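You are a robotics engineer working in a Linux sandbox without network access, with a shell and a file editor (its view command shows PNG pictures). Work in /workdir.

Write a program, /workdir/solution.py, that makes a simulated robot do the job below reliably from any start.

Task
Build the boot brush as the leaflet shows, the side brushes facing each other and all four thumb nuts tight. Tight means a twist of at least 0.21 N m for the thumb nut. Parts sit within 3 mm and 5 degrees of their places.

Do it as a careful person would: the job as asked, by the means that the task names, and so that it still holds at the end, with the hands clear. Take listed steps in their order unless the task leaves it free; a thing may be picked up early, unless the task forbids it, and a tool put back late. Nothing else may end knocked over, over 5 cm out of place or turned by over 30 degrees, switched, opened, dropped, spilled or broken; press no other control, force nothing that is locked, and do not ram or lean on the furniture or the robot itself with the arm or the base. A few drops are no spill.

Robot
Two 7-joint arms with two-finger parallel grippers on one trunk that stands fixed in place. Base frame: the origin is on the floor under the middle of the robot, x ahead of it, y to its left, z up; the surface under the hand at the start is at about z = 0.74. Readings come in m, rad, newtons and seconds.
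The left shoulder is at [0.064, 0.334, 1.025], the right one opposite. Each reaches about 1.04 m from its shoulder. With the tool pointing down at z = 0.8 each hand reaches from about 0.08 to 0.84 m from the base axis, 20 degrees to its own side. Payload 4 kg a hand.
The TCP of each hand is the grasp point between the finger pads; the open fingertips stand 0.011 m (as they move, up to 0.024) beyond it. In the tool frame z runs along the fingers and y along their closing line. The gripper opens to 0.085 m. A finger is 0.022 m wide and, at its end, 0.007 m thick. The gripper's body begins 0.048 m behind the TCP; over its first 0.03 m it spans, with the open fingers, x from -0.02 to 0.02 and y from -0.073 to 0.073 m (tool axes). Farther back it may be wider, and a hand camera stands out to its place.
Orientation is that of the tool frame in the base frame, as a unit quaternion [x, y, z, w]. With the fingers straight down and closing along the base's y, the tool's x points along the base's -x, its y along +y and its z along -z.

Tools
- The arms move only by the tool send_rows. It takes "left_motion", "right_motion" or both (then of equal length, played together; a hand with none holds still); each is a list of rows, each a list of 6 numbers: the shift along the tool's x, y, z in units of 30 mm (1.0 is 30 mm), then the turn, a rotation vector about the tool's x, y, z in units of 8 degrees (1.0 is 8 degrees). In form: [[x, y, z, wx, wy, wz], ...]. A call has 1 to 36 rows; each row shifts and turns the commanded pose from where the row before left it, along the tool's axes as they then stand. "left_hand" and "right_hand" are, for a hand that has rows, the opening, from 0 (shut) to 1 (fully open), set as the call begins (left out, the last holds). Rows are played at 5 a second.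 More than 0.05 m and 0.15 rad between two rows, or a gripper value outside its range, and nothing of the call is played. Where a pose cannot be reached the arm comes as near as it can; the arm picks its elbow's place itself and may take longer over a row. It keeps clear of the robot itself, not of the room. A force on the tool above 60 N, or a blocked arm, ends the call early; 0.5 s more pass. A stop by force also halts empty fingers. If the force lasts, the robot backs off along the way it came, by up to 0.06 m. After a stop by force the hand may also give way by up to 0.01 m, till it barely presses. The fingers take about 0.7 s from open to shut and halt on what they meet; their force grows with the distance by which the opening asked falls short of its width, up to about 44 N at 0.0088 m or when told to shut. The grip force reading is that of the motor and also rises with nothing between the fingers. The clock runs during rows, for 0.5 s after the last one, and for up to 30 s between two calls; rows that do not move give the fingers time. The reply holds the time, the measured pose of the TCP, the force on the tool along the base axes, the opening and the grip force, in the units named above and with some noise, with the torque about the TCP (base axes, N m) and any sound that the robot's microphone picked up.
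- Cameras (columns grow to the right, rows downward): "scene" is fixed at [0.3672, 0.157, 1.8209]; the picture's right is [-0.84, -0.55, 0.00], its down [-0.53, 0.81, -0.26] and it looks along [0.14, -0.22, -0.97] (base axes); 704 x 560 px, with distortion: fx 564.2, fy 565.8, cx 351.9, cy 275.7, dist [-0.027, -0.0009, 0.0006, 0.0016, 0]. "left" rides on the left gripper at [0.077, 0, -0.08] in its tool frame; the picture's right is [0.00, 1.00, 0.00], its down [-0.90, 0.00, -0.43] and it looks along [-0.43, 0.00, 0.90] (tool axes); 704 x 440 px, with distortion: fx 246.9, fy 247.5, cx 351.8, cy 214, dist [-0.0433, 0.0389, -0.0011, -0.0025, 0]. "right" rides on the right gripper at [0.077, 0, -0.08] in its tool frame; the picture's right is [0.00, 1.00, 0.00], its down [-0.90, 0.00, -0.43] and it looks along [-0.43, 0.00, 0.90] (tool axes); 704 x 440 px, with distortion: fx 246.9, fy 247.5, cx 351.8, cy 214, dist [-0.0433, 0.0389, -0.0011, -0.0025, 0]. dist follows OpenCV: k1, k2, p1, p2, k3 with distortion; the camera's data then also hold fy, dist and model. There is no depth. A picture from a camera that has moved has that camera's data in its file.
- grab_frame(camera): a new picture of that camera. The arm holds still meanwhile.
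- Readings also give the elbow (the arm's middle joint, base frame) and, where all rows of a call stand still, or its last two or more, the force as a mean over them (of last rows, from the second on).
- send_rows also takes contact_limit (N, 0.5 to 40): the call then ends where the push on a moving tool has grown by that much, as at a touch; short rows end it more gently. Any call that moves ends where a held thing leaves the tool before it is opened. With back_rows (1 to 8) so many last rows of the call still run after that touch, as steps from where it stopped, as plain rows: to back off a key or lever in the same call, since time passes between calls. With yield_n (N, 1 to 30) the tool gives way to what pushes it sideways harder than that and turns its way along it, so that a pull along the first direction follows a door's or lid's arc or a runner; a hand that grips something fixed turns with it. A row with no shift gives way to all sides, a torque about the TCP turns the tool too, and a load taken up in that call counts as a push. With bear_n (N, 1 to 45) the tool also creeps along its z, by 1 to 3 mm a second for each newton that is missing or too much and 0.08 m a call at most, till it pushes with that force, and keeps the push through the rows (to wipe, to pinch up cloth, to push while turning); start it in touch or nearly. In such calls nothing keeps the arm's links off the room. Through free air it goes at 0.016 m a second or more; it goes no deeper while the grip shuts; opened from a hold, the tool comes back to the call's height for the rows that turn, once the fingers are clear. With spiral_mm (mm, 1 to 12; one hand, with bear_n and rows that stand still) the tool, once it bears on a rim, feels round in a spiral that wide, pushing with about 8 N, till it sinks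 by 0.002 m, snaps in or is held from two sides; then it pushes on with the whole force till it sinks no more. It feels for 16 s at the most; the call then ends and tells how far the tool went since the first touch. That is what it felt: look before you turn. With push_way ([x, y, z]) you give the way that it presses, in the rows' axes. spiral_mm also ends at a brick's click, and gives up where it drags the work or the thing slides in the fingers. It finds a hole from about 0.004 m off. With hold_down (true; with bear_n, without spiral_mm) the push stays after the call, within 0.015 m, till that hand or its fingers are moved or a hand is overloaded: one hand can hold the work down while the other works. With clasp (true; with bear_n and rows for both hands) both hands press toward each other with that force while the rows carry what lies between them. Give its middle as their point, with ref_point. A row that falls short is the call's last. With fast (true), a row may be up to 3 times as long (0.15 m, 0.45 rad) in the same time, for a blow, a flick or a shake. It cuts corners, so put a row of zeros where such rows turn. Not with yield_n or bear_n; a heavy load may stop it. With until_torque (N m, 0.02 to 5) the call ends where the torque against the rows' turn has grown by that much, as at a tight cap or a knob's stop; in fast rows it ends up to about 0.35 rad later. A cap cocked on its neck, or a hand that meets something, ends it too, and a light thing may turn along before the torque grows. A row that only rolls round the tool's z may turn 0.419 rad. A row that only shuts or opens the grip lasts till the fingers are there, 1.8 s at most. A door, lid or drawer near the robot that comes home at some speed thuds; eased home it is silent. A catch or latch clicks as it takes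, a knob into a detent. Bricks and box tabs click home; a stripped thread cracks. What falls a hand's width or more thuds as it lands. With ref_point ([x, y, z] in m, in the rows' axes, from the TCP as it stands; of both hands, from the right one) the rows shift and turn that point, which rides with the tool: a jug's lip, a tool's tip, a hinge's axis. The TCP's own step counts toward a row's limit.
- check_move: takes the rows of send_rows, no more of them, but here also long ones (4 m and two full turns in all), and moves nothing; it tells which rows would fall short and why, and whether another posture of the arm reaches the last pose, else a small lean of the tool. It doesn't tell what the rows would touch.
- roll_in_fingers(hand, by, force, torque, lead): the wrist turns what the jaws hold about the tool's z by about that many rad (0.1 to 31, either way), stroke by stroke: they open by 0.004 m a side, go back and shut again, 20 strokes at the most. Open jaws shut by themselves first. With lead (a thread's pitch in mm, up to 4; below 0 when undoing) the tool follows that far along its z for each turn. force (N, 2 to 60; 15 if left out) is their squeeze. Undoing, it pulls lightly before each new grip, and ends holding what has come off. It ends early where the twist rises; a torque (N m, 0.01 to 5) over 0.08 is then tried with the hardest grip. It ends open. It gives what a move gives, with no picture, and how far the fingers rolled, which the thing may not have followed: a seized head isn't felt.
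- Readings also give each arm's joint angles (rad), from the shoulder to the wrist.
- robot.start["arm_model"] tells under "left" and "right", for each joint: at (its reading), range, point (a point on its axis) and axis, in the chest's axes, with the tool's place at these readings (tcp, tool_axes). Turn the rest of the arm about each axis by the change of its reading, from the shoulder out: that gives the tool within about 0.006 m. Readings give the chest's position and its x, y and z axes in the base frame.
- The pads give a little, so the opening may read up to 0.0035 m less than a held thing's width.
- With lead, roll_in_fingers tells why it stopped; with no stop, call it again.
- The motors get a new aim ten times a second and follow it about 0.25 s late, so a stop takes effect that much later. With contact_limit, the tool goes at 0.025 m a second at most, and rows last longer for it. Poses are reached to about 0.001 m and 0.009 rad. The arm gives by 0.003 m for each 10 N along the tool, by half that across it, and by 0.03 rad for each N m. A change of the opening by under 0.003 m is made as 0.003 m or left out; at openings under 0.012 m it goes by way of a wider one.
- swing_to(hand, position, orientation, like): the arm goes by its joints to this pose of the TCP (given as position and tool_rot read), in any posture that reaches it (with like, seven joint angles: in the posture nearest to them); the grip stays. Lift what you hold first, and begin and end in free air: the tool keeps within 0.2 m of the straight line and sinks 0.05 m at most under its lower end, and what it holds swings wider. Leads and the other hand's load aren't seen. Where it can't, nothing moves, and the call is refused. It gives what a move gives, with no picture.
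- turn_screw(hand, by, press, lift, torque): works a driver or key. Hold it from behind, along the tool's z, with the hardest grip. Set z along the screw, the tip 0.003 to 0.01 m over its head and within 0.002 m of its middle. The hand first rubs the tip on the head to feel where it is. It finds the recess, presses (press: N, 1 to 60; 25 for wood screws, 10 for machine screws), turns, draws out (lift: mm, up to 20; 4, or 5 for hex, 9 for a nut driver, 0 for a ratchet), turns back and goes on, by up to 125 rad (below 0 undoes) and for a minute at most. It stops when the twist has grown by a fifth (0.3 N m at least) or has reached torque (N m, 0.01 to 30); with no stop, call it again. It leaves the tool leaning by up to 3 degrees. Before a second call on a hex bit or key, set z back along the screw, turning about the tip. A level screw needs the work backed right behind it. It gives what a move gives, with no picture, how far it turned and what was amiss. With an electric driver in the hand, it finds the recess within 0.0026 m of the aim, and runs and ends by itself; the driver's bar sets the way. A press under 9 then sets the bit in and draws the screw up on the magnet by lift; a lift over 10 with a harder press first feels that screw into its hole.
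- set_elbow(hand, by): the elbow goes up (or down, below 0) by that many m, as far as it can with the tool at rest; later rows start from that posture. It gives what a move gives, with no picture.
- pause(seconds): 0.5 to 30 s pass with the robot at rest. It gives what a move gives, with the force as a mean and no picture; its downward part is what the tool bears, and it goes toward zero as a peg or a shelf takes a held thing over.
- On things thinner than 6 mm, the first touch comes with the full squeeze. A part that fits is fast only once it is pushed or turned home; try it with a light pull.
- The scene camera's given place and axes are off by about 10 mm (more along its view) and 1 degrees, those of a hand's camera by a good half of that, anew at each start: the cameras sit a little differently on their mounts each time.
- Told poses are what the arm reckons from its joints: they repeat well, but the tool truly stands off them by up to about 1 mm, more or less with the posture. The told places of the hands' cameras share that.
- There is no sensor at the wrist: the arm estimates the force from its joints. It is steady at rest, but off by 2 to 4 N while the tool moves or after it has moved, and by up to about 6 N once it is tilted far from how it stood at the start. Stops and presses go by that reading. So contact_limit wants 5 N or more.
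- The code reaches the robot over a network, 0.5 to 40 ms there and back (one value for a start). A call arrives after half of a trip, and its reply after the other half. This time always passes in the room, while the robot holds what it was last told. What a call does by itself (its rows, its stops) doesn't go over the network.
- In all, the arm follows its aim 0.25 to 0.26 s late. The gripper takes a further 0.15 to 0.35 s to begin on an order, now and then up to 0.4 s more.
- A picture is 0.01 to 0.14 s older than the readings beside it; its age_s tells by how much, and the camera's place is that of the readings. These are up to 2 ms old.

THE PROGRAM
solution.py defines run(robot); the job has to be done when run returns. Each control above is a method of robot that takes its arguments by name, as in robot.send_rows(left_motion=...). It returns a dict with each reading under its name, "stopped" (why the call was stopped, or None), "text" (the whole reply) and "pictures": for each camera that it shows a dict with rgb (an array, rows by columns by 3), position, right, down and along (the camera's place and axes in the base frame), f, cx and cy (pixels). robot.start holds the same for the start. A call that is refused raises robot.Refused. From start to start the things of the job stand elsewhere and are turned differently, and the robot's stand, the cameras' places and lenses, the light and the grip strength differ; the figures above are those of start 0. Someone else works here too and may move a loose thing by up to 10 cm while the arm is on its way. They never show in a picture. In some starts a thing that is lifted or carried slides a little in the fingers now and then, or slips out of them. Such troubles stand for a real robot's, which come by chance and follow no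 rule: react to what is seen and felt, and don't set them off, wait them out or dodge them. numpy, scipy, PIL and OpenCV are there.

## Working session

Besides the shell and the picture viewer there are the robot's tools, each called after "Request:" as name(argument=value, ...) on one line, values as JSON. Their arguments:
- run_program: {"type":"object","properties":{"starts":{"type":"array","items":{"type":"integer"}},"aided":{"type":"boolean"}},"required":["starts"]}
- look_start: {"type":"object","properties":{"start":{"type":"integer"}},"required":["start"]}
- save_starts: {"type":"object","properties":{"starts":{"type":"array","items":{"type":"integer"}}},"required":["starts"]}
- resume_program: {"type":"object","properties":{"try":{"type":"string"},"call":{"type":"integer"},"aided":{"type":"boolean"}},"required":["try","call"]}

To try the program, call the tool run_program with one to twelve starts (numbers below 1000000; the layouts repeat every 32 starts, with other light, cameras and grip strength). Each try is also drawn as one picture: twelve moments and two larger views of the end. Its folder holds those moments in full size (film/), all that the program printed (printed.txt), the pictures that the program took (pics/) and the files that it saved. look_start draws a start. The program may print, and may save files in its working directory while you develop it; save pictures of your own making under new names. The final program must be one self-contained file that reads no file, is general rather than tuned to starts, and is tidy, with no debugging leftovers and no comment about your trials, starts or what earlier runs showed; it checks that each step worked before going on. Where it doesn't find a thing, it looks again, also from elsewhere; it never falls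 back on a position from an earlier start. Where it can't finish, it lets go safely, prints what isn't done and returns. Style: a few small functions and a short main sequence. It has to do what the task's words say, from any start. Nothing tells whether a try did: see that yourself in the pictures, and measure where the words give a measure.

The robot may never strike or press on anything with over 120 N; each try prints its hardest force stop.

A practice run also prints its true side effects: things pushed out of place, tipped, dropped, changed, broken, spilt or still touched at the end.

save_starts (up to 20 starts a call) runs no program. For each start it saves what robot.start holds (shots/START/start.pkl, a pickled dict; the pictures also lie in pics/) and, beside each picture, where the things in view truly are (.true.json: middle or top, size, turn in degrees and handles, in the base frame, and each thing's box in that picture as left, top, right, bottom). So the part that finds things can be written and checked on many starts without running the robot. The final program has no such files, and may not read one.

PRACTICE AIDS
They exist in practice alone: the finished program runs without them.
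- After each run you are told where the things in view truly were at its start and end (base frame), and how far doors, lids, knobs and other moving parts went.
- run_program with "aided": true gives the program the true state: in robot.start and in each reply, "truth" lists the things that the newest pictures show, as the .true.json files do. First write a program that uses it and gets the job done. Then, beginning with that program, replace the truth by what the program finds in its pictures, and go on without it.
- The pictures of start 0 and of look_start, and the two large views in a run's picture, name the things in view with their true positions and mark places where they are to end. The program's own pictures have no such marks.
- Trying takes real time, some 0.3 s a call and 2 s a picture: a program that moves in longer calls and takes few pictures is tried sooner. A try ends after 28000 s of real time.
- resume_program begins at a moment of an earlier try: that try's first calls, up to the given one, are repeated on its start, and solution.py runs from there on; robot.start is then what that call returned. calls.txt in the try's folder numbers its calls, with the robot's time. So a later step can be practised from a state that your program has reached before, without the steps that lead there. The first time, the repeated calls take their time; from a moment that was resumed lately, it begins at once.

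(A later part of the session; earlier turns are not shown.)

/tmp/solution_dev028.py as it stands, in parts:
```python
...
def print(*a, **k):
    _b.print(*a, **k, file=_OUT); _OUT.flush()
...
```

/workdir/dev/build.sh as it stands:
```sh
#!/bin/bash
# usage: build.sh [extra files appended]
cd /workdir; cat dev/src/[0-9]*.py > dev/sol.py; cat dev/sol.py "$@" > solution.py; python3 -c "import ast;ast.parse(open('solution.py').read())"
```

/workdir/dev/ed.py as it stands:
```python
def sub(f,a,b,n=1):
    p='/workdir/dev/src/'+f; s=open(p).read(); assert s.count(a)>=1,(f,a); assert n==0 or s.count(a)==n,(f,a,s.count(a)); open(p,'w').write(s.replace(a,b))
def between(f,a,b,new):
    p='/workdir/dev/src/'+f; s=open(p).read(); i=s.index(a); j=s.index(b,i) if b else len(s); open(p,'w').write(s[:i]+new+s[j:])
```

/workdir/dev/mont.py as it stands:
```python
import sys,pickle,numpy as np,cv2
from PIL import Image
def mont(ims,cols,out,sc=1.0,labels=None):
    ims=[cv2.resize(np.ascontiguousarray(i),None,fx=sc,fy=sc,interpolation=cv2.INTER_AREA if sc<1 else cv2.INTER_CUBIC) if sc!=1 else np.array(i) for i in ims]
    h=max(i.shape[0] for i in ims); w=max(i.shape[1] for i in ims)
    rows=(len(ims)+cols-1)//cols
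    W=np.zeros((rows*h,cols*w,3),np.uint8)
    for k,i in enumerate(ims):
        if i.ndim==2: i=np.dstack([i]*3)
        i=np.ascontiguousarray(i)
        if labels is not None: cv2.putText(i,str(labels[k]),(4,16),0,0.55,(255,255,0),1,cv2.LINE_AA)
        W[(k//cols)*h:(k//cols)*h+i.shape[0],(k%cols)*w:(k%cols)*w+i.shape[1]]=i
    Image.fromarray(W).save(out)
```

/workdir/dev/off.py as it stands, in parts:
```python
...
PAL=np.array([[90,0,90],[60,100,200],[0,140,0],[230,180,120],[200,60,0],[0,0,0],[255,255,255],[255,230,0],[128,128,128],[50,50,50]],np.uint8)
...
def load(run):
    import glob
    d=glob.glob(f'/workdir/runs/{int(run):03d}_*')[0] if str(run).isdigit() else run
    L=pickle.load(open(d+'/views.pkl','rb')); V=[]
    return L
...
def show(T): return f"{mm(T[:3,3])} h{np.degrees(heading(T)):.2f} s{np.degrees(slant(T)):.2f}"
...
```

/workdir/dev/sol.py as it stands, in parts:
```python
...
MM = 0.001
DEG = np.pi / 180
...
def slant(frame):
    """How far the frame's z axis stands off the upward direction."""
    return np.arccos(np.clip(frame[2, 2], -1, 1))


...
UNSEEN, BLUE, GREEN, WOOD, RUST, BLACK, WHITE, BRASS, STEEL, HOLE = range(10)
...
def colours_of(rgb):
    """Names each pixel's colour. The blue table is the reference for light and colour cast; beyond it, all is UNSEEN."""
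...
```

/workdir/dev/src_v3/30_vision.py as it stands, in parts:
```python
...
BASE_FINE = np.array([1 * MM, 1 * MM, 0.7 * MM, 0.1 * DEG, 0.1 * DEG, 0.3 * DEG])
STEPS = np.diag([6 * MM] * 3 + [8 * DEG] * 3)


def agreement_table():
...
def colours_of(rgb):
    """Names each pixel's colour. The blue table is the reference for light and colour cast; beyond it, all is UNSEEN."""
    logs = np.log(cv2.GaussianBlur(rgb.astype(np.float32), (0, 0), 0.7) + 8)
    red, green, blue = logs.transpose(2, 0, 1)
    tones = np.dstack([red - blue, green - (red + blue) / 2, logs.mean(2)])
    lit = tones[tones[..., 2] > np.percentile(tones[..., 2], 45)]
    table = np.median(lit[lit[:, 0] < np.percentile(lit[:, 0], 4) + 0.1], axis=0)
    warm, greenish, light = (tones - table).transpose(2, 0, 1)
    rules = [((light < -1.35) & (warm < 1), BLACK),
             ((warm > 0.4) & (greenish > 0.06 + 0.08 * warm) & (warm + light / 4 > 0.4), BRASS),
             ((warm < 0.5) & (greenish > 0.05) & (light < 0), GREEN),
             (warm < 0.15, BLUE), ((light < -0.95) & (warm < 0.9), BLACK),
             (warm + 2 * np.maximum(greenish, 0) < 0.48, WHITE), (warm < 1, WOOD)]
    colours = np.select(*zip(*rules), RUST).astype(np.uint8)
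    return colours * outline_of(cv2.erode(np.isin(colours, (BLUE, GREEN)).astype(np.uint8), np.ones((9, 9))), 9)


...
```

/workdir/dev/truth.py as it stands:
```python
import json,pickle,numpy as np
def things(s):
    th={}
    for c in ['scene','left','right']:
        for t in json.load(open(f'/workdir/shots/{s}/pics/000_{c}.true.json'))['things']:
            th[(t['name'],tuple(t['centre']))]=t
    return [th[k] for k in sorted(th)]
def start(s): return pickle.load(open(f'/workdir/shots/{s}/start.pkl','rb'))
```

View /tmp/a.png

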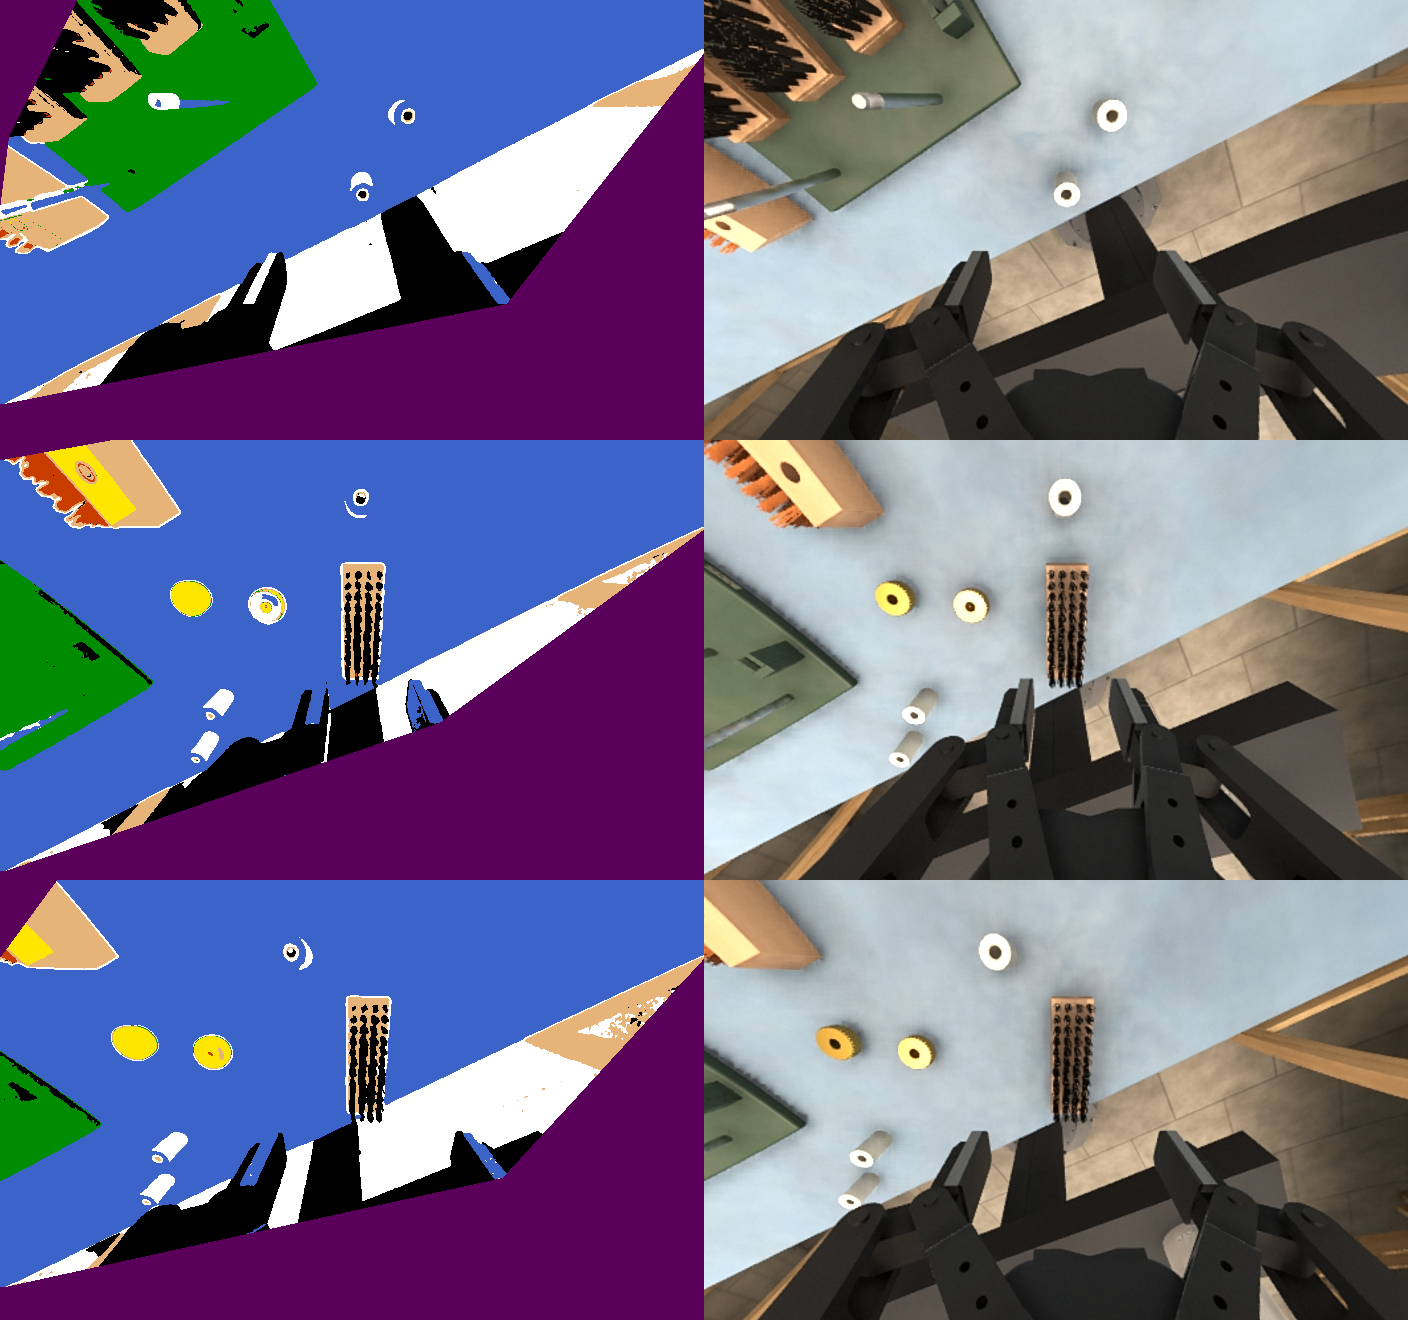

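```bash
cd /workdir/dev; cat > t72.py <<'E'
from off import *
import glob
from PIL import Image
rows=[]
def stats(rgb):
    logs = np.log(cv2.GaussianBlur(rgb.astype(np.float32), (0, 0), 0.7) + 8)
    red, green, blue = logs.transpose(2, 0, 1)
    tones = np.dstack([red - blue, green - (red + blue) / 2, logs.mean(2)])
    lit = tones[tones[..., 2] > np.percentile(tones[..., 2], 45)]
    sel=lit[:, 0] < np.percentile(lit[:, 0], 4) + 0.1
    table = np.median(lit[sel], axis=0)
    c=colours_of(rgb); b=c==BLUE
    return table, np.median(rgb[b],axis=0), np.percentile(rgb[b][:,0],[99,99.9]), (rgb[b].min(1)>240).sum(), np.percentile(tones[b][:,2]-table[2],[99,99.9])
for d in sorted(glob.glob('/workdir/runs/0[23]*')):
    try: L=pickle.load(open(d+'/views.pkl','rb'))
    except Exception: continue
    for side in ('left','right'):
        es=[e for e in L if e['side']==side]
        if not es: continue
        es=es[::max(1,len(es)//4)][:5]
        S=[stats(cv2.imdecode(np.frombuffer(e['png'],np.uint8),1)) for e in es]
        s=max(S,key=lambda s:s[0][0])
        rows.append((s[0][0],d[-13:],side,s))
rows.sort(key=lambda r:-r[0])
print(len(rows), np.percentile([r[0] for r in rows],[0,5,25,50,75,95,100]))
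for r in rows[:22]: print(r[1],r[2],np.round(r[3][0],2),r[3][1],r[3][2],r[3][3],np.round(r[3][4],2))
rows.sort(key=lambda r:-r[3][1][0])
print()
for r in rows[:10]: print(r[1],r[2],np.round(r[3][0],2),r[3][1],r[3][2],r[3][3],np.round(r[3][4],2))
E
OMP_NUM_THREADS=1 python3 t72.py
```

```text
189 [-0.4284 -0.3489 -0.2748 -0.2427 -0.2032 -0.1492 -0.0996]
/021_start200 left [-0.1   0.02  5.51] [225. 242. 251.] [246. 255.] 2610 [0.05 0.06]
/031_start330 left [-0.11  0.02  5.34] [187. 202. 209.] [218. 255.] 322 [0.13 0.23]
/022_start212 right [-0.11  0.04  4.94] [122. 134. 137.] [141. 144.] 0 [0.12 0.14]
/022_start212 left [-0.12  0.04  4.93] [120. 135. 137.] [146. 150.] 0 [0.16 0.18]
/023_start248 left [-0.12  0.01  5.37] [195. 210. 221.] [255. 255.] 14362 [0.2 0.2]
/030_start347 left [-0.14  0.01  5.2 ] [154. 168. 178.] [179. 184.] 48 [0.1  0.12]
/031_start347 left [-0.14  0.01  5.15] [149. 162. 173.] [180. 185.] 0 [0.15 0.16]
/021_start200 right [-0.14  0.01  5.45] [207. 227. 242.] [242. 255.] 863 [0.1  0.12]
/023_start225 left [-0.15  0.02  5.15] [150. 166. 176.] [167. 173.] 0 [0.08 0.1 ]
/028_start289 right [-0.15  0.01  4.98] [126. 138. 148.] [144. 147.] 0 [0.11 0.13]
/031_start330 right [-0.15  0.02  5.21] [159. 175. 186.] [187. 201.] 49 [0.15 0.19]
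/020_start120 right [-0.15  0.04  5.14] [147. 168. 175.] [171.    180.521] 0 [0.13 0.15]
/022_start219 left [-0.16  0.03  5.23] [161. 182. 191.] [187. 190.] 0 [0.13 0.14]
/022_start217 right [-0.16  0.02  5.31] [176. 196. 207.] [216. 219.] 0 [0.18 0.19]
/022_start214 left [-0.16  0.01  4.83] [104. 114. 124.] [116. 118.] 0 [0.07 0.08]
/021_start210 left [-0.16  0.04  5.04] [133. 151. 158.] [151. 154.] 0 [0.11 0.12]
/024_start280 left [-0.16  0.01  5.38] [190. 210. 225.] [214. 220.] 0 [0.08 0.09]
/024_start262 right [-0.16  0.02  5.08] [139. 154. 164.] [151. 156.] 0 [0.06 0.08]
/021_start205 right [-0.17  0.01  4.96] [122. 136. 147.] [132. 134.] 0 [0.05 0.06]
/028_start289 left [-0.17  0.01  5.07] [138. 153. 165.] [161. 164.] 0 [0.14 0.15]
/031_start352 left [-0.17 -0.02  5.06] [138. 148. 165.] [156. 160.] 0 [0.11 0.13]
s/020_start97 right [-0.17  0.02  5.21] [159. 176. 189.] [176. 179.] 0 [0.09 0.1 ]

/021_start200 left [-0.1   0.02  5.51] [225. 242. 251.] [246. 255.] 2610 [0.05 0.06]
/028_start312 left [-0.18  0.03  5.48] [208. 236. 252.] [231.    235.689] 1 [0.06 0.07]
/021_start200 right [-0.14  0.01  5.45] [207. 227. 242.] [242. 255.] 863 [0.1  0.12]
/023_start248 left [-0.12  0.01  5.37] [195. 210. 221.] [255. 255.] 14362 [0.2 0.2]
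/024_start280 left [-0.16  0.01  5.38] [190. 210. 225.] [214. 220.] 0 [0.08 0.09]
/031_start330 left [-0.11  0.02  5.34] [187. 202. 209.] [218. 255.] 322 [0.13 0.23]
/024_start278 left [-0.21  0.03  5.39] [187. 216. 234.] [208. 223.] 3 [0.09 0.11]
/024_start280 right [-0.25  0.02  5.39] [183. 213. 237.] [203. 209.] 0 [0.07 0.09]
/028_start312 right [-0.17  0.03  5.34] [180. 204. 216.] [203. 212.] 20 [0.09 0.12]
/028_start304 right [-0.24  0.02  5.36] [179. 208. 232.] [212. 218.] 0 [0.13 0.14]
```

```bash
cd /workdir/dev; python3 - <<'E'
from ed import *
sub('30_vision.py',"""             (warm < 0.15, BLUE), (""","""             ((warm < 0.15) & (red < np.log(BURNT_OUT + 8)), BLUE), (""")
sub('30_vision.py',"""STEPS = np.diag([6 * MM] * 3 + [8 * DEG] * 3)
""","""STEPS = np.diag([6 * MM] * 3 + [8 * DEG] * 3)
BURNT_OUT = 249
""")
E
bash build.sh; cat > t73.py <<'E'
from off import *
ims=[]
for d in ('021_start200','023_start248','031_start330'):
    L=pickle.load(open('/workdir/runs/'+d+'/views.pkl','rb'))
    es=[e for e in L if e['side']=='left']
    rgbs=[cv2.imdecode(np.frombuffer(e['png'],np.uint8),1) for e in es]
    sc=[((r.min(2)>245)&(colours_of(r)>0)).sum() for r in rgbs]
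    r=rgbs[int(np.argmax(sc))] if '330' not in d else cv2.imdecode(np.frombuffer(L[76]['png'],np.uint8),1)
    ims.append(np.hstack([PAL[colours_of(r)],r]))
cv2.imwrite('/tmp/a.png',np.vstack(ims)[...,::-1])
E
python3 t73.py
```

```text
(no output)
```

View /tmp/a.png

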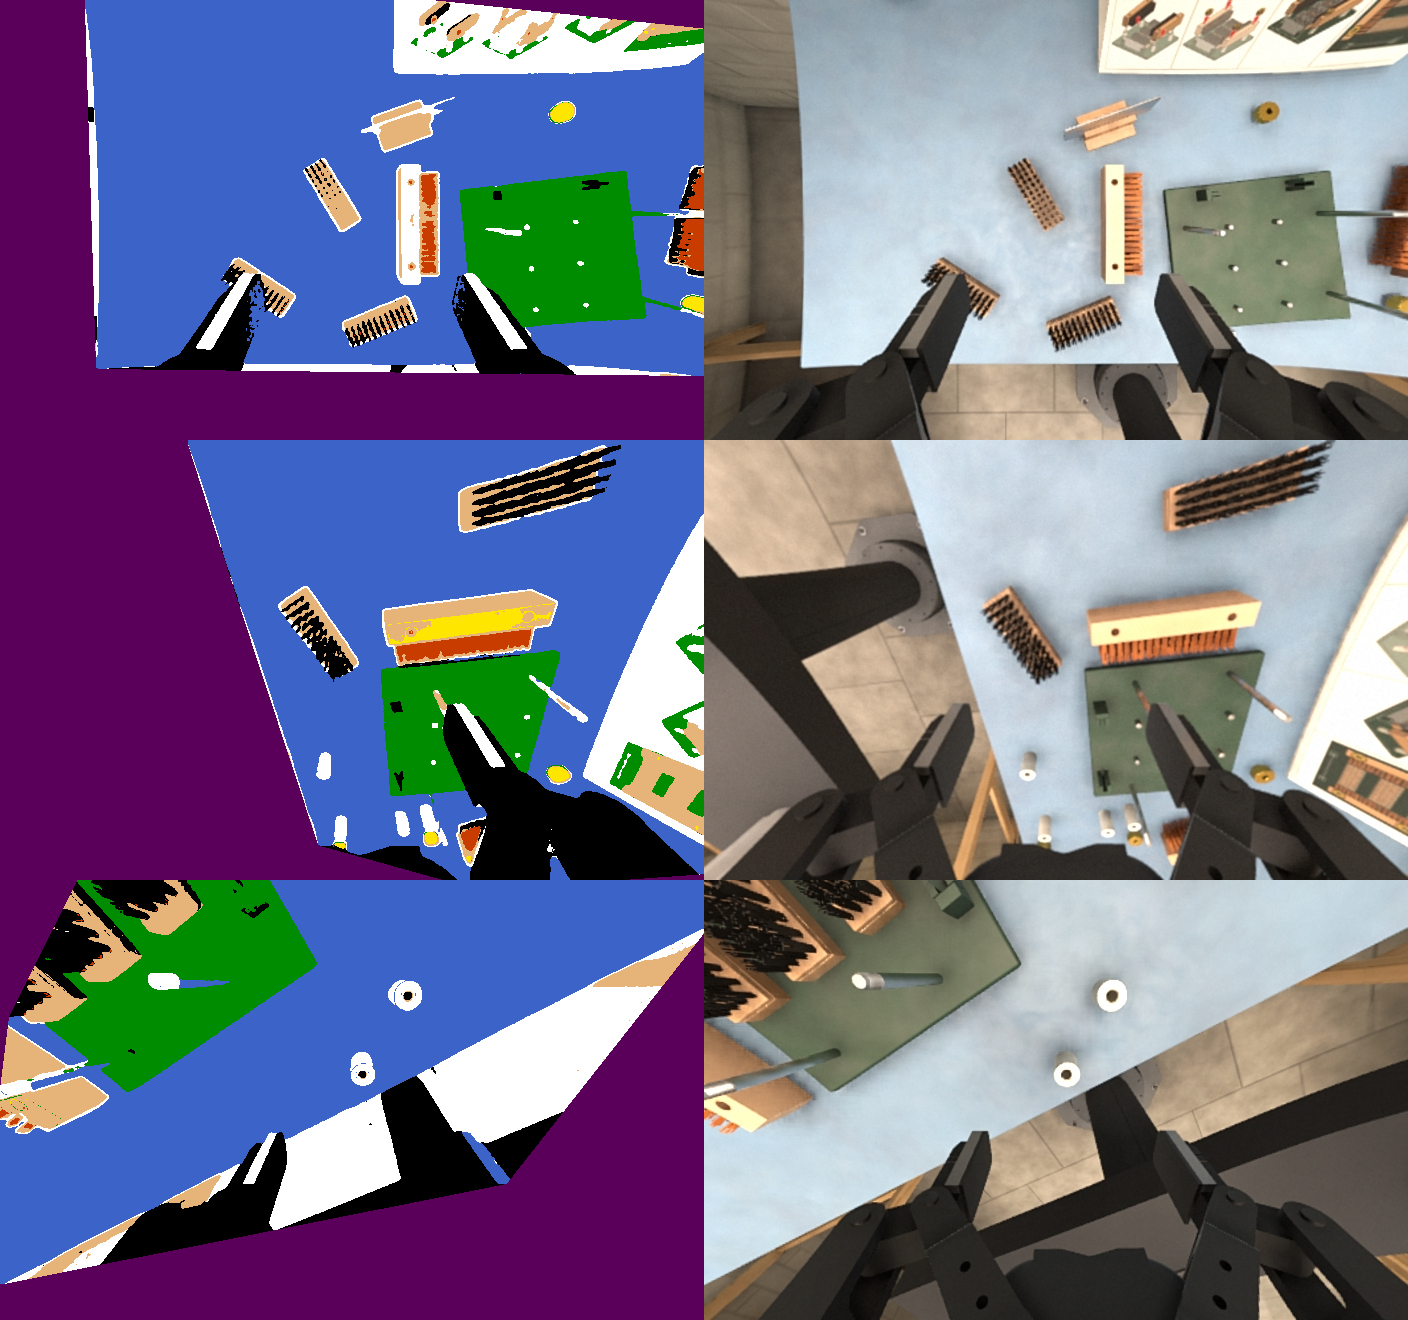

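```bash
cd /workdir/dev; cat > t73.py <<'E'
from off import *
ims=[];R=[]
for d in ('021_start200','028_start312','024_start280'):
    L=pickle.load(open('/workdir/runs/'+d+'/views.pkl','rb'))
    for k,e in enumerate(L):
        r=cv2.imdecode(np.frombuffer(e['png'],np.uint8),1); c=colours_of(r)
        R.append((np.median(r[c==BLUE][:,0]),d,k))
R.sort(reverse=True); print(R[:8])
for _,d,k in R[:3]:
    L=pickle.load(open('/workdir/runs/'+d+'/views.pkl','rb')); r=cv2.imdecode(np.frombuffer(L[k]['png'],np.uint8),1)
    ims.append(np.hstack([PAL[colours_of(r)],r]))
cv2.imwrite('/tmp/a.png',np.vstack(ims)[...,::-1])
E
python3 t73.py
```

```text
[(np.float64(224.0), '021_start200', 0), (np.float64(211.0), '024_start280', 101), (np.float64(208.0), '028_start312', 0), (np.float64(208.0), '024_start280', 201), (np.float64(207.0), '024_start280', 126), (np.float64(207.0), '021_start200', 2), (np.float64(204.0), '024_start280', 307), (np.float64(202.0), '024_start280', 176)]
```

View /tmp/a.png

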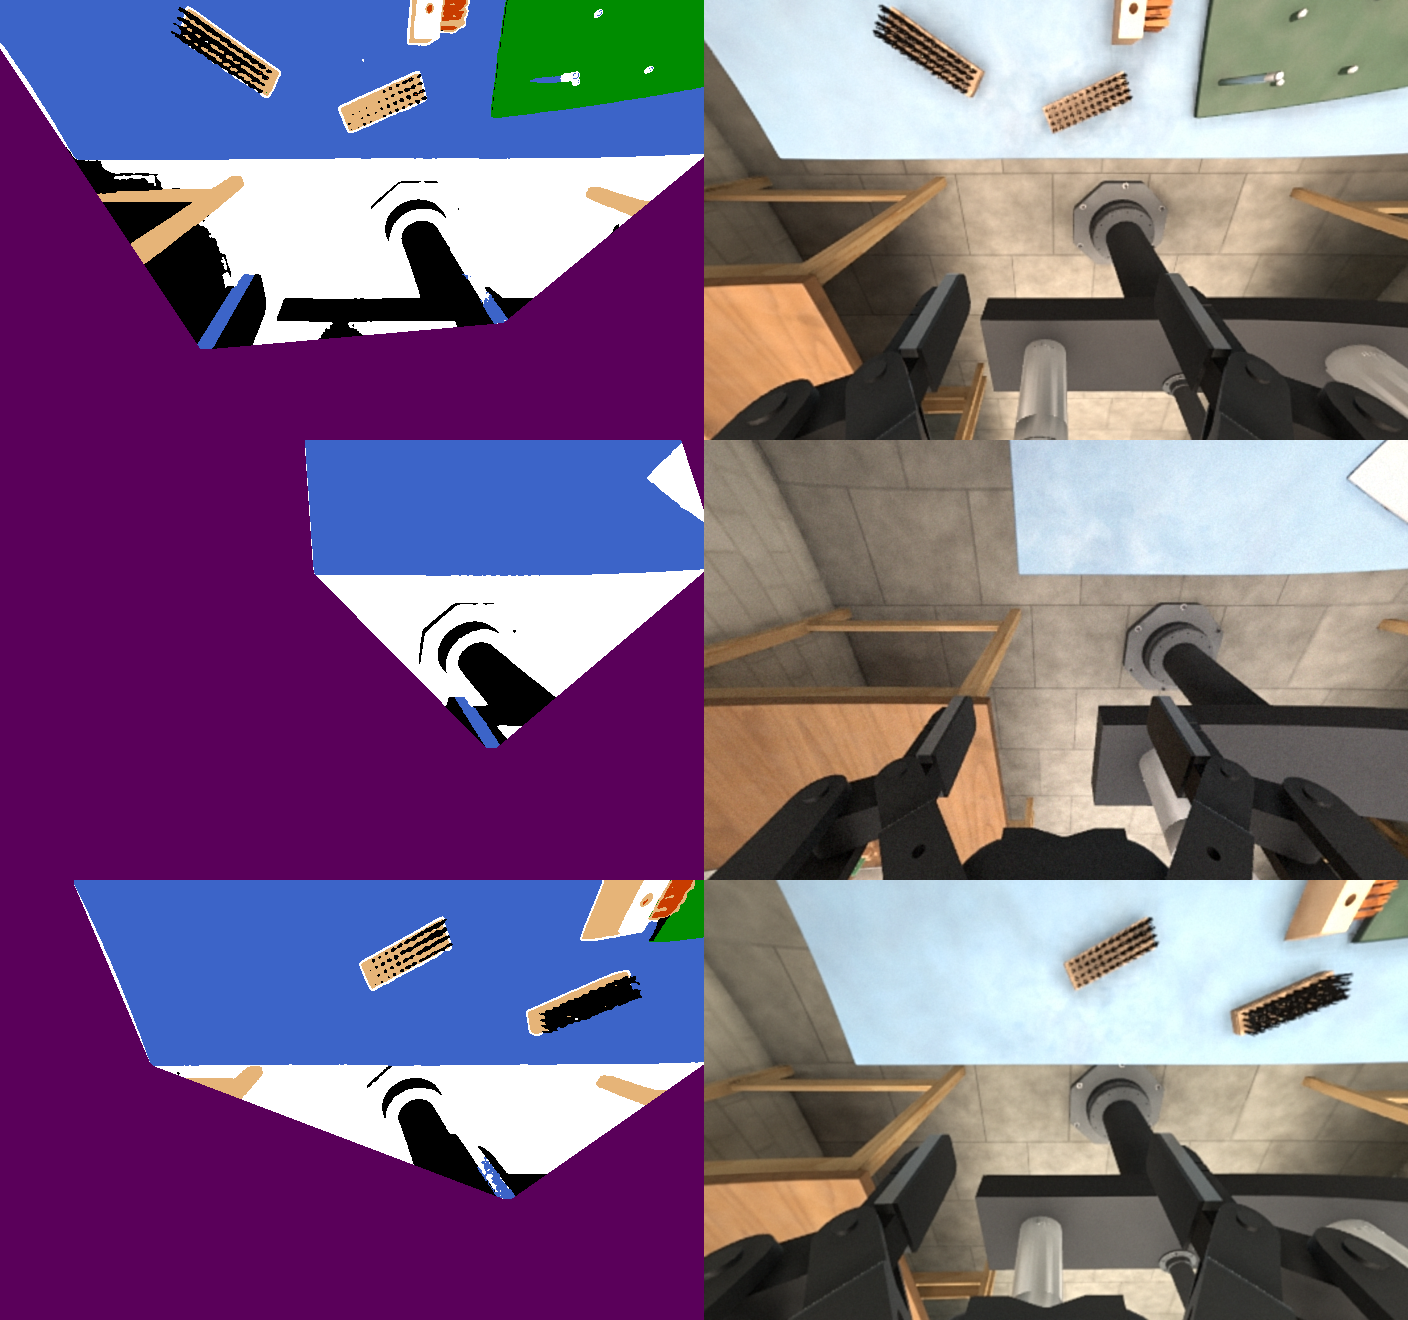

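```bash
cd /workdir/dev; cat > t74.py <<'E'
from off import *
ims=[]
for d,ks in (('353',None),('358',None),('346',None)):
    L=pickle.load(open('/workdir/runs/031_start'+d+'/views.pkl','rb'))
    tr=[e['note']['track'] for e in L if 'track' in e['note']][-1]
    k=tr['first']; print(d,k,len(L),tr['kind'],[ (n,show(p)) for n,p in L[-1]['state']['loose'] if slant(p)>.2], L[-1]['state']['fitted'].keys())
    ims.append(np.hstack([cv2.imdecode(np.frombuffer(L[j]['png'],np.uint8),1) for j in (k,k+2)]))
cv2.imwrite('/tmp/a.png',np.vstack(ims)[...,::-1])
E
python3 t74.py; cat src/35_strays.py
```

```text
353 36 52 mud bar [('mud bar', '[889.79 295.51 741.78] h-113.59 s78.95')] dict_keys([0, 1, 2])
358 39 55 mud bar [('mud bar', '[427.76 -87.47 742.  ] h73.91 s90.00')] dict_keys([0, 1, 2])
346 92 127 thumb nut [('thumb nut', '[ 498.85 -105.83  790.83] h73.96 s113.18')] dict_keys([0, 1, 2, 3, 4, 5, 6, 7, 8, 9, 10, 11, 12])

# ---------------------------------------------------------------- parts that have fallen

TUMBLE = np.diag([6 * MM] * 3 + [12 * DEG] * 3)
ASKEW = np.array([2 * MM] * 3 + [4 * DEG] * 3)


class Trace:
    """What a picture shows beyond the things that are known. What lies in or behind the screen, a map of heights, is left out."""

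    def __init__(self, view, things, screen):
        pixels = np.stack(np.meshgrid(*(np.arange(1.5, size, 4) for size in view.colours.shape[::-1])), -1)
        clear = np.all([screen[cells(view.on_level(pixels.reshape(-1, 2), z))] < z + MM
                        for z in TABLE + np.arange(0, TALLEST, 20 * MM)], axis=0).reshape(pixels.shape[:2])
        self.view, self.colours = view, cv2.medianBlur(view.without(), 3) * clear.repeat(4, 0).repeat(4, 1)
        expected = np.full_like(self.colours, BLUE)
        for thing in sorted(things, key=lambda thing: (thing.kind is not BASE, thing.middle[2])):
            drawing, window = view.draw(thing.kind.solids, thing.pose)
            expected[window] = np.where(drawing > 0, drawing, expected[window])
        self.rival = np.max([np.where(cv2.dilate(np.uint8(expected == colour), np.ones((5, 5))), AGREEMENT[colour, self.colours], -1)
                             for colour in np.unique(expected)], axis=0).astype(np.float32)
        self.least = np.where(np.isin(expected, (BLUE, GREEN)), -2, -0.3).astype(np.float32)

    def gains(self, drawing, window=...):
        """By how much the drawn colours explain each pixel better than the known things do."""
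        return np.maximum(AGREEMENT[drawing, self.colours[window]] - self.rival[window], self.least[window]) * (drawing > 0)

    def gain(self, kind, frame):
        """The same for a whole shape, as an area. The faces of a standing mud bar only mirror the table, so they are left out."""
        solids = kind.solids[1:] if kind is BAR and abs(frame[2, 1]) < 0.35 else kind.solids
        scale = norm(apply(frame, kind.middle) - self.view.camera[:3, 3]) / self.view.focal[0]
        return self.gains(*self.view.draw(solids, frame)).sum() * scale ** 2


def likely_places(traces, kind):
    """Points over the table where the pictures agree on something unknown with this kind's colours, the likeliest first."""
    axes = np.arange(0.3, 1.05, 6 * MM), np.arange(-0.8, 0.8, 6 * MM), TABLE + np.arange(6, 112, 8) * MM
    points = np.stack(np.meshgrid(*axes, indexing="ij"), -1)
    votes = np.zeros(points.shape[:3])
    for trace in traces:
        signs = np.max([trace.gains(colour) for colour in {solid.colour for solid in kind.solids} - {HOLE, UNSEEN}], axis=0)
        pixels = trace.view.project(points.reshape(-1, 3)).astype(np.float32).reshape(len(points), -1, 2)
        votes += cv2.remap(cv2.morphologyEx(signs, cv2.MORPH_OPEN, np.ones((3, 3))), pixels, None, cv2.INTER_LINEAR).reshape(votes.shape)
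    votes = np.maximum(votes - 2.5, 0) ** 2
    while votes.any():
        peak = points[np.unravel_index(gaussian_filter(votes, 1.5).argmax(), votes.shape)]
        weights = votes * (norm(points - peak, axis=-1) < 0.8 * norm(kind.size))
        yield (weights[..., None] * points).sum((0, 1, 2)) / weights.sum()
        votes -= weights


def attitudes(kind):
    """The shape, with what shows of it at the origin, turned all the ways in which it may have come to lie."""
    def turned(middle, *angles):
        return [pose(turn=turn) @ pose(-middle) for turn in Rotation.from_euler("ZYX", list(product(*angles)), degrees=True).as_rotvec()]

    if not kind.period:
        return turned(kind.middle, range(0, 360, 30), [0], range(0, 181, 30))
    standing = turned(kind.corners[-4:].mean(0), range(0, 180, 3), range(-24, 25, 8), [0]) if kind is BAR else []
    return standing + turned(kind.middle, range(0, 180, 20), (-35, 0, 35, 90), range(0, 360, 30))


def distinct(kind, frames, count):
    """The first so many of the poses that are turned unlike each other."""
    picked = []
    for frame in frames:
        if len(picked) < count and not any(kind.coincides(frame, other, 1, 28 * DEG) for other in picked):
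            picked.append(frame)
    return picked


def right_side_up(kind, frame):
    return kind.turned_over(frame) if kind.reversible and frame[2, 2] < 0 else frame


def level_y(kind, frame):
    """The pose, turned to have its y level if the shape is round."""
    return frame if kind.period else frame @ spin(np.arctan2(frame[2, 1], frame[2, 0]))


def laid_flat(kind, frame):
    """The nearest pose in which the shape lies flat on the table."""
    axis = max(level_y(kind, frame)[:3, :3].T, key=lambda axis: abs(axis[2]))
    tilt = Rotation.align_vectors([(0, 0, np.sign(axis[2]))], [axis])[0].as_rotvec()
    frame = nudged(frame, np.r_[0, 0, 0, tilt], pose(apply(frame, kind.middle)))
    return raised(frame, -Thing(kind, frame).foot)


def tidied(kind, frame):
    """The pose with the right side up, and laid flat if it all but lies so."""
    frame = level_y(kind, right_side_up(kind, frame))
    flat = laid_flat(kind, frame)
    return flat if kind.coincides(frame, flat, 3.5 * MM, 8 * DEG) else frame


def rough_fits(traces, kind, frames, others):
    """A few unlike poses near these in which the shape explains the pictures, borne by the table or by the other things."""
    ceiling = widened(heights_of(others), 4 * MM)
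    floor = -widened(-ceiling, 18 * MM)
    steps = TUMBLE[:6 if kind.period else 5]

    def settled(frame):
        points = apply(frame, kind.skin)
        lift = np.clip(0, *((heights[cells(points)] - points[:, 2]).max() for heights in (floor, ceiling)))
        return right_side_up(kind, raised(frame, lift))

    def score(frame):
        frame = settled(frame)
        return sum(trace.gain(kind, frame) for trace in traces)

    frames = [settled(frame) for frame in frames]
    for count, scale, rounds in ((10, 1, 2), (4, 0.5, 3)):
        frames = [settled(climb(score, frame, scale * steps, frame @ pose(kind.middle), rounds)[0])
                  for frame in distinct(kind, sorted(frames, key=score, reverse=True), count)]
    return frames


def fine_fits(traces, kind, frames, others):
    """The poses after edge fits, each with the share of its edges that are found, their number less half the rest, and its gains."""
    def fitted(start, spread, pivot, reach):
        frame, edges = fit_edges(views, kind, start, spread, pivot, others, (reach, reach, 3, 2, 1.5))
        count = sum(len(edges_in_sight(view, kind, frame, others)[0]) for view in views)
        return frame, edges, count * (1.5 * edges - 0.5), sorted(trace.gain(kind, frame) for trace in traces)

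    views = [trace.view for trace in traces]
    for start, reach in product(frames, (3, 7)):
        yield (fit := fitted(start, ASKEW * (1, 1, 1, 1, 1, kind.period > 0), start @ pose(kind.middle), reach))
        flat = laid_flat(kind, fit[0])
        if kind.coincides(fit[0], flat, 6 * MM, 15 * DEG):
            yield fitted(flat, ON_TABLE, pose(apply(flat, kind.middle)), 3)


def lookalikes(kind, frame):
    """The poses for which a fit may have mistaken this one."""
    if kind is BAR:
        return [frame @ pose((x * MM, 0, z * MM), (roll * DEG, 0, 0))
                for x, z, roll in ((-9, 0, 0), (9, 0, 0), (0, 5, -2), (0, 5, 2), (0, -5, -2), (0, -5, 2))]
    return [kind.turned_over(frame)] if kind is NUT else []


def locate(traces, kind, hints, others):
    """The pose of a part that may lie anyhow, or None. The hints are poses that are worth trying as well."""
    fits, places = list(fine_fits(traces, kind, hints, others)), likely_places(traces, kind)
    for _ in range(3):
        for place in islice(places, 1):
            fits += fine_fits(traces, kind, rough_fits(traces, kind, pose(place) @ attitudes(kind), others), others)
        best = max(fits, key=lambda fit: fit[2])[0]
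        fits += fine_fits(traces, kind, rough_fits(traces, kind, [best], others) + lookalikes(kind, best), others)
        frames, edges, support, gains = map(np.array, zip(*fits))
        seen_twice, gains = gains[:, -2] > 0.4 * np.prod(kind.size[:2]), gains.sum(1)
        fair = seen_twice & (edges > 0.5) & (gains > 0.5 * gains.max()) & [Thing(kind, frame).foot > -2.5 * MM for frame in frames]
        if fair.any():
            return tidied(kind, frames[np.where(fair, 0.5 * support / support[fair].max() + edges + gains / gains.max(), 0).argmax()])
    return None
```

View /tmp/a.png

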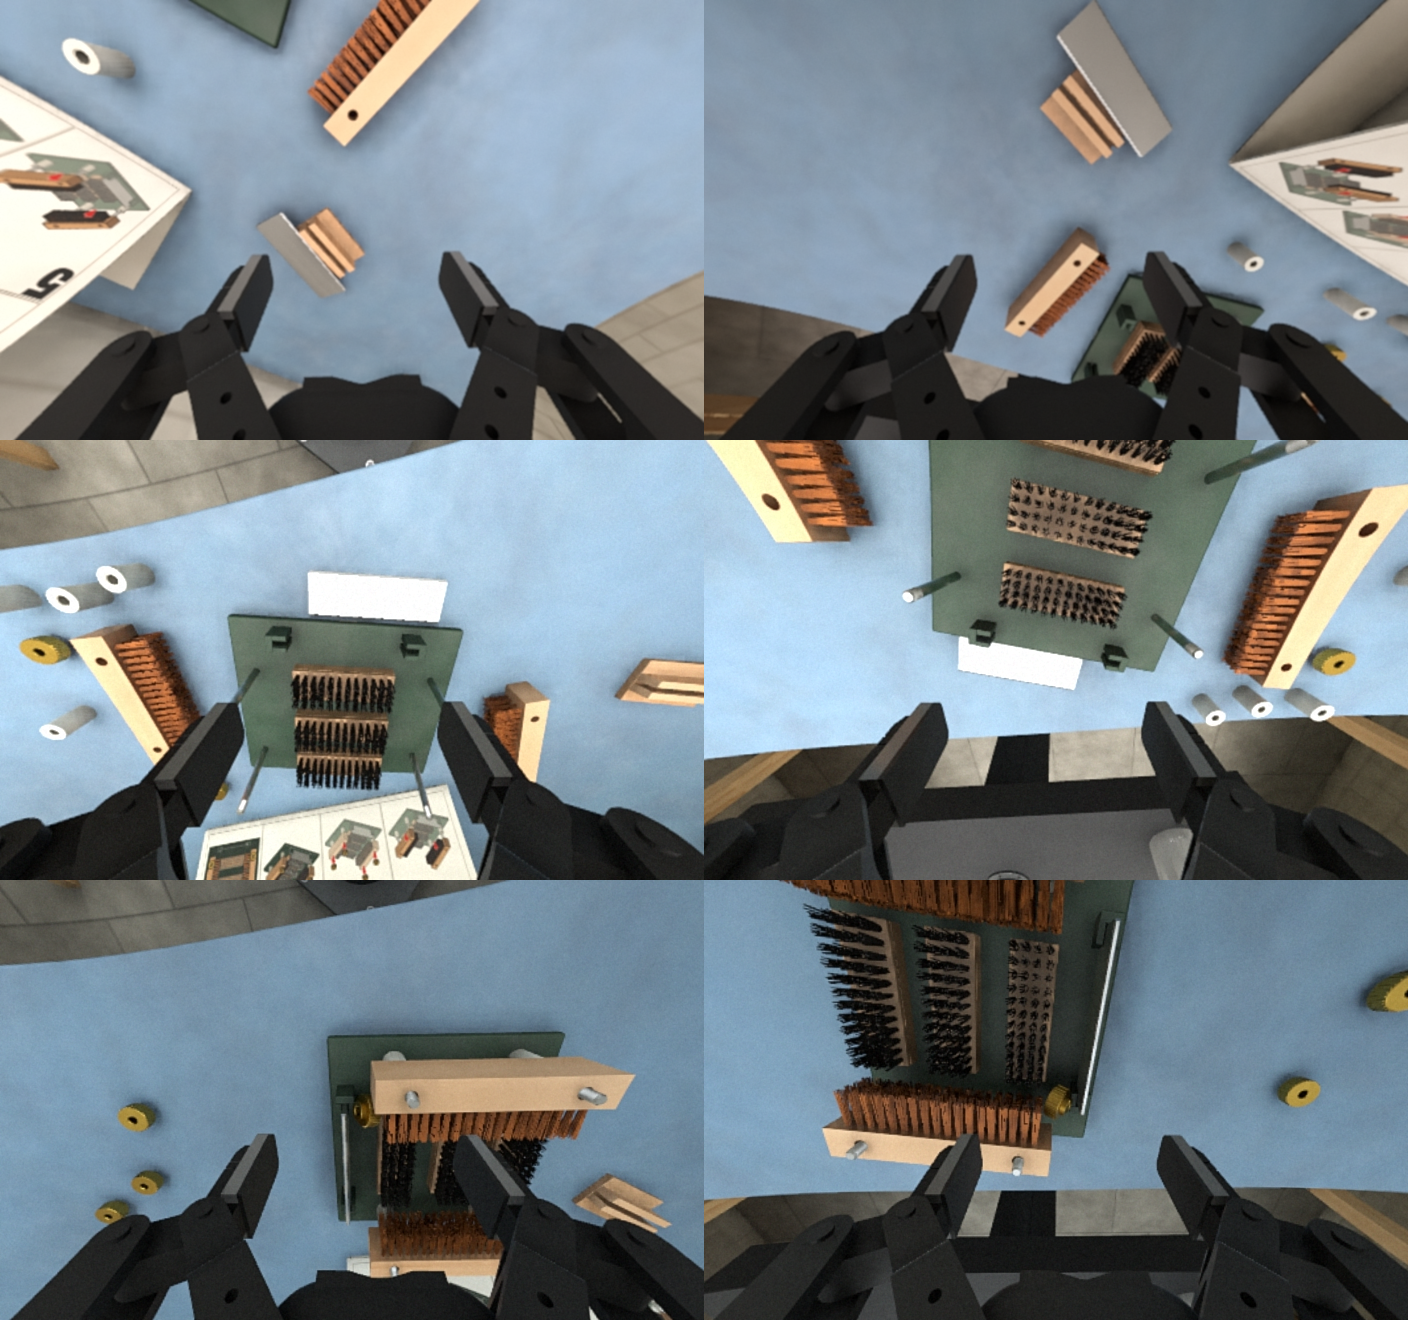

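```bash
cd /workdir/runs; for r in 021 022 023 024 025 026 027 028 029 030 031; do n=$(ls -d ${r}_* | wc -l); echo "run $r n=$n drops=$(cat ${r}_*/log.txt 2>/dev/null| grep -c '^DROP') built=$(cat ${r}_*/log.txt 2>/dev/null | grep -c '^The boot')"; done; python3 - <<'E'
import glob,re,collections
C=collections.Counter(); P=collections.Counter()
for f in sorted(glob.glob('/workdir/runs/0[23]*/log.txt')):
    last=None
    for l in open(f):
        if l.startswith('DROP'): last='drop'
        m=re.match(r'Setback: the (.*) slipped',l)
        if m:
            if last!='drop': C[m[1]]+=1; 
            last=None
        m=re.match(r'  approach \[.*?\] \w+ (.*?) at',l)
        if m: P[m[1]]+=1
print(C,P)
E
```

```text
run 021 n=12 drops=0 built=1
run 022 n=12 drops=0 built=2
run 023 n=12 drops=0 built=0
run 024 n=12 drops=0 built=7
run 025 n=1 drops=0 built=0
run 026 n=1 drops=0 built=0
run 027 n=1 drops=0 built=0
run 028 n=12 drops=0 built=11
run 029 n=1 drops=0 built=0
run 030 n=12 drops=0 built=9
run 031 n=12 drops=27 built=9
Counter({'thumb nut': 20, 'sole brush': 12, 'spacer': 4, 'mud bar': 3, 'side brush': 3}) Counter({'thumb nut': 299, 'sole brush': 268, 'spacer': 242, 'side brush': 144, 'mud bar': 76})
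```

```bash
cd /workdir; for r in 025 026 027 029; do echo == $r; ls -d runs/${r}_*; diff <(tail -5 runs/${r}_*/solution.py) /dev/null | cut -c1-200 | head -8; head -3 runs/${r}_*/log.txt | cut -c1-200; done; cat dev/s256.py | cut -c1-250 | head -20; grep -n "^== \|Setback\|track_down" runs/031_start358/log.txt | sed -n 1,22p | cut -c1-160; grep -n -B3 -A8 "locate.*mud bar" runs/031_start358/log.txt | cut -c1-200 | head -30
```

```text
== 025
runs/025_start256
1,5d0
<         print('long')
<         for k in range(4): step((0,0,-15),5,contact_limit=8); step((0,0,15))
<         print('slow')
<         for k in range(4): step((0,0,-15),15,contact_limit=8); step((0,0,15))
<     except Exception: print(_tb.format_exc())
time: 456.8
left_position: [0.4803, 0.5294, 1.0509]
left_tool_rot: [0.998, 0.07, -0.003, -0.003]
== 026
runs/026_start256
1,5d0
<             d=np.array(d,float)*MM; c=c+d
<             h.send([[*map(float,R.T@d/n/(30*MM)),0,0,0]]*n+[STILL]*still,**k)
<             print('  c',mm(c),'told-c',mm(h.pose[:3,3]-m0-c),'seen-c',mm(vis()-c),h.read('joint angles'))
<         for d in [(.3,0,0)]*6+[(-.3,0,0)]*6+[(0,.3,0)]*6+[(0,-.3,0)]*6+[(0,0,-2)]*5+[(0,0,10)]+[(0,0,-2)]*5: step(d)
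<     except Exception: print(_tb.format_exc())
  c [0.3 0.  0. ] told-c [-0.4 -0.1  0. ] seen-c [-0.77  0.11 -0.57] [ 0.316  0.442  0.014  1.862 -0.003  0.838 -0.026]
  c [0.6 0.  0. ] told-c [-0.1 -0.9  0.9] seen-c [-0.02 -0.96  0.49] [ 0.314  0.44   0.014  1.861 -0.003  0.84  -0.024]
  c [0.9 0.  0. ] told-c [-0.5 -0.9  0.8] seen-c [-1.03 -0.76  0.45] [ 0.314  0.44   0.014  1.861 -0.003  0.84  -0.024]
== 027
runs/027_start256
1,5d0
<             print((dx,dy),'before',a,'at',mm((inv(t0)@h.pose)[:3,3]),'F',h.read('force'),'load',mm(h.load.pose[:3,3]),'seat',mm((base@seat)[:3,3]),'z',mm(h.pose[2,3]),h.reading['text'][-60:] if 'oun
<             s=h.move(raised(h.pose,8*MM),stride=2*MM,contact_limit=8)
<             if s: print('   lift stopped',s,h.read('force'))
<     except Exception: print(_tb.format_exc())
<     dump()
(0, 0) before [-0.46 -0.15 -7.42] at [-0.8  -0.04  0.18] F [-4.2  0.6  0.5] load [ 0.4   0.27 28.63] seat [ 454.43 -204.97  836.35] z 864.8 
(0, 1) before [ 0.12  0.91 -6.63] at [-0.75  0.34 -0.03] F [-3.6  2.9 -0.3] load [ 0.28  0.18 28.69] seat [ 454.13 -204.89  836.18] z 864.9 
   lift stopped stopped in row 4 (right hand): the force on the tool changed by as much as was asked; the commanded pose now lies on the row's line, as far along as the tool got [-1.   1.2 -1.4]
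== 029
runs/029_start298
1,5d0
<     r=robot.send_rows(right_motion=[[0,s*4/30,0,0,0,0]]*3); show('d',r); print(r['text'])
<     r=robot.send_rows(right_motion=[[0,0,-2/30,0,0,0]]*1); show('up',r)
<     r=robot.send_rows(right_motion=[[0,s*1/30,0,0,0,0]]*3); show('e',r)
<     r=robot.send_rows(right_motion=[[0,0,-2/30,0,0,0]]*1); show('up',r)
<     r=robot.send_rows(right_motion=[[0,s*1/30,0,0,0,0]]*3); show('f',r)

_MOUNTS={'left': [[-0.01462112312934229, -0.8965581765917034, -0.4426846041427197, 0.0770739255442235], [0.9998921864974324, -0.012509765502349742, -0.00768902779680223, 0.001814637652741746], [0.0013557801519379806, -0.4427492989871763, 0.8966444223
_BASE=np.array([[0.9998033111070775, -0.01983277840657646, 0.0, 0.5194371466646868], [0.01983277840657646, 0.9998033111070775, 0.0, -0.1035291915778291], [0.0, 0.0, 1.0, 0.74], [0.0, 0.0, 0.0, 1.0]])
def setup(robot):
    bench=Bench(robot)
    for h in bench.hands: h.mount=np.array(_MOUNTS[h.side])
    bench.base=Thing(BASE,_BASE); bench.fitted={n:Thing(*SEATS[n]) for n in range(10)}
    h=bench.hands[1]; h.load=Thing(NUT,inv(upright_grips(NUT)[0][upright_grips(NUT)[1].argmin()]))
    return bench,h
41:== 0 sole brush
70:== 0 sole brush (fitted)
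71:== 1 sole brush
97:== 1 sole brush (fitted)
98:== 2 sole brush
129:== 2 sole brush
154:== 2 sole brush (fitted)
155:== 3 mud bar
174:Setback: the mud bar slipped out of the fingers.
175:== recover
180:  track_down mud bar [ 491.66 -136.26  848.8 ] h74.15 s0.36 at [ 491.5  -136.15  879.8 ]
186:  track_down [v42 cpu8.7] True fitted 3->3
187:== 3 mud bar
190:Setback: no mud bar is found that a hand can take.
191:== recover
195:== 3 mud bar
198:Setback: no mud bar is found that a hand can take.
199:== recover
203:== 3 mud bar
206:Setback: no mud bar is found that a hand can take.
207:== recover
211:== 3 mud bar
182-    #135 t296 r 15 {'right_hand': 1.0} p[ 496.4 -106.4  923.9] w85.2 F[ 0.2 -0.8  1.2]     
183-    #137 t300 r 15 {'right_hand': 1.0} p[ 520.8 -138.3  925.3] w85.2 F[-1.8 -0.3  1.3]     
184-    #139 t303 r 15 {'right_hand': 1.0} p[ 491.7 -166.2  925.6] w85.2 F[-0.9  2.   1.1]     
185:  locate [v42 cpu7.5] mud bar [427.76 -87.47 742.  ] h73.91 s90.00 foot 0.0 upright False true-est [ 0.46 -0.94  0.  ] yaw 74.0 tilt 90
186-  track_down [v42 cpu8.7] True fitted 3->3
187-== 3 mud bar
188-  choose_plan SETBACK no mud bar is found that a hand can take
189-  fit_part SETBACK no mud bar is found that a hand can take
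190-Setback: no mud bar is found that a hand can take.
191-== recover
192-    #141 t314 r 2  p[ 491.6 -166.7  945.1] w85.2 F[-0.7  0.7  1.4]     
193-    #142 t322 r 36 {'right_hand': 1.0} p[ 553.6 -152.5  938.4] w85.2 F[-1.7  0.2  0.1]     head: cannot open 'runs/029_*/log.txt' for reading: No such file or directory
```

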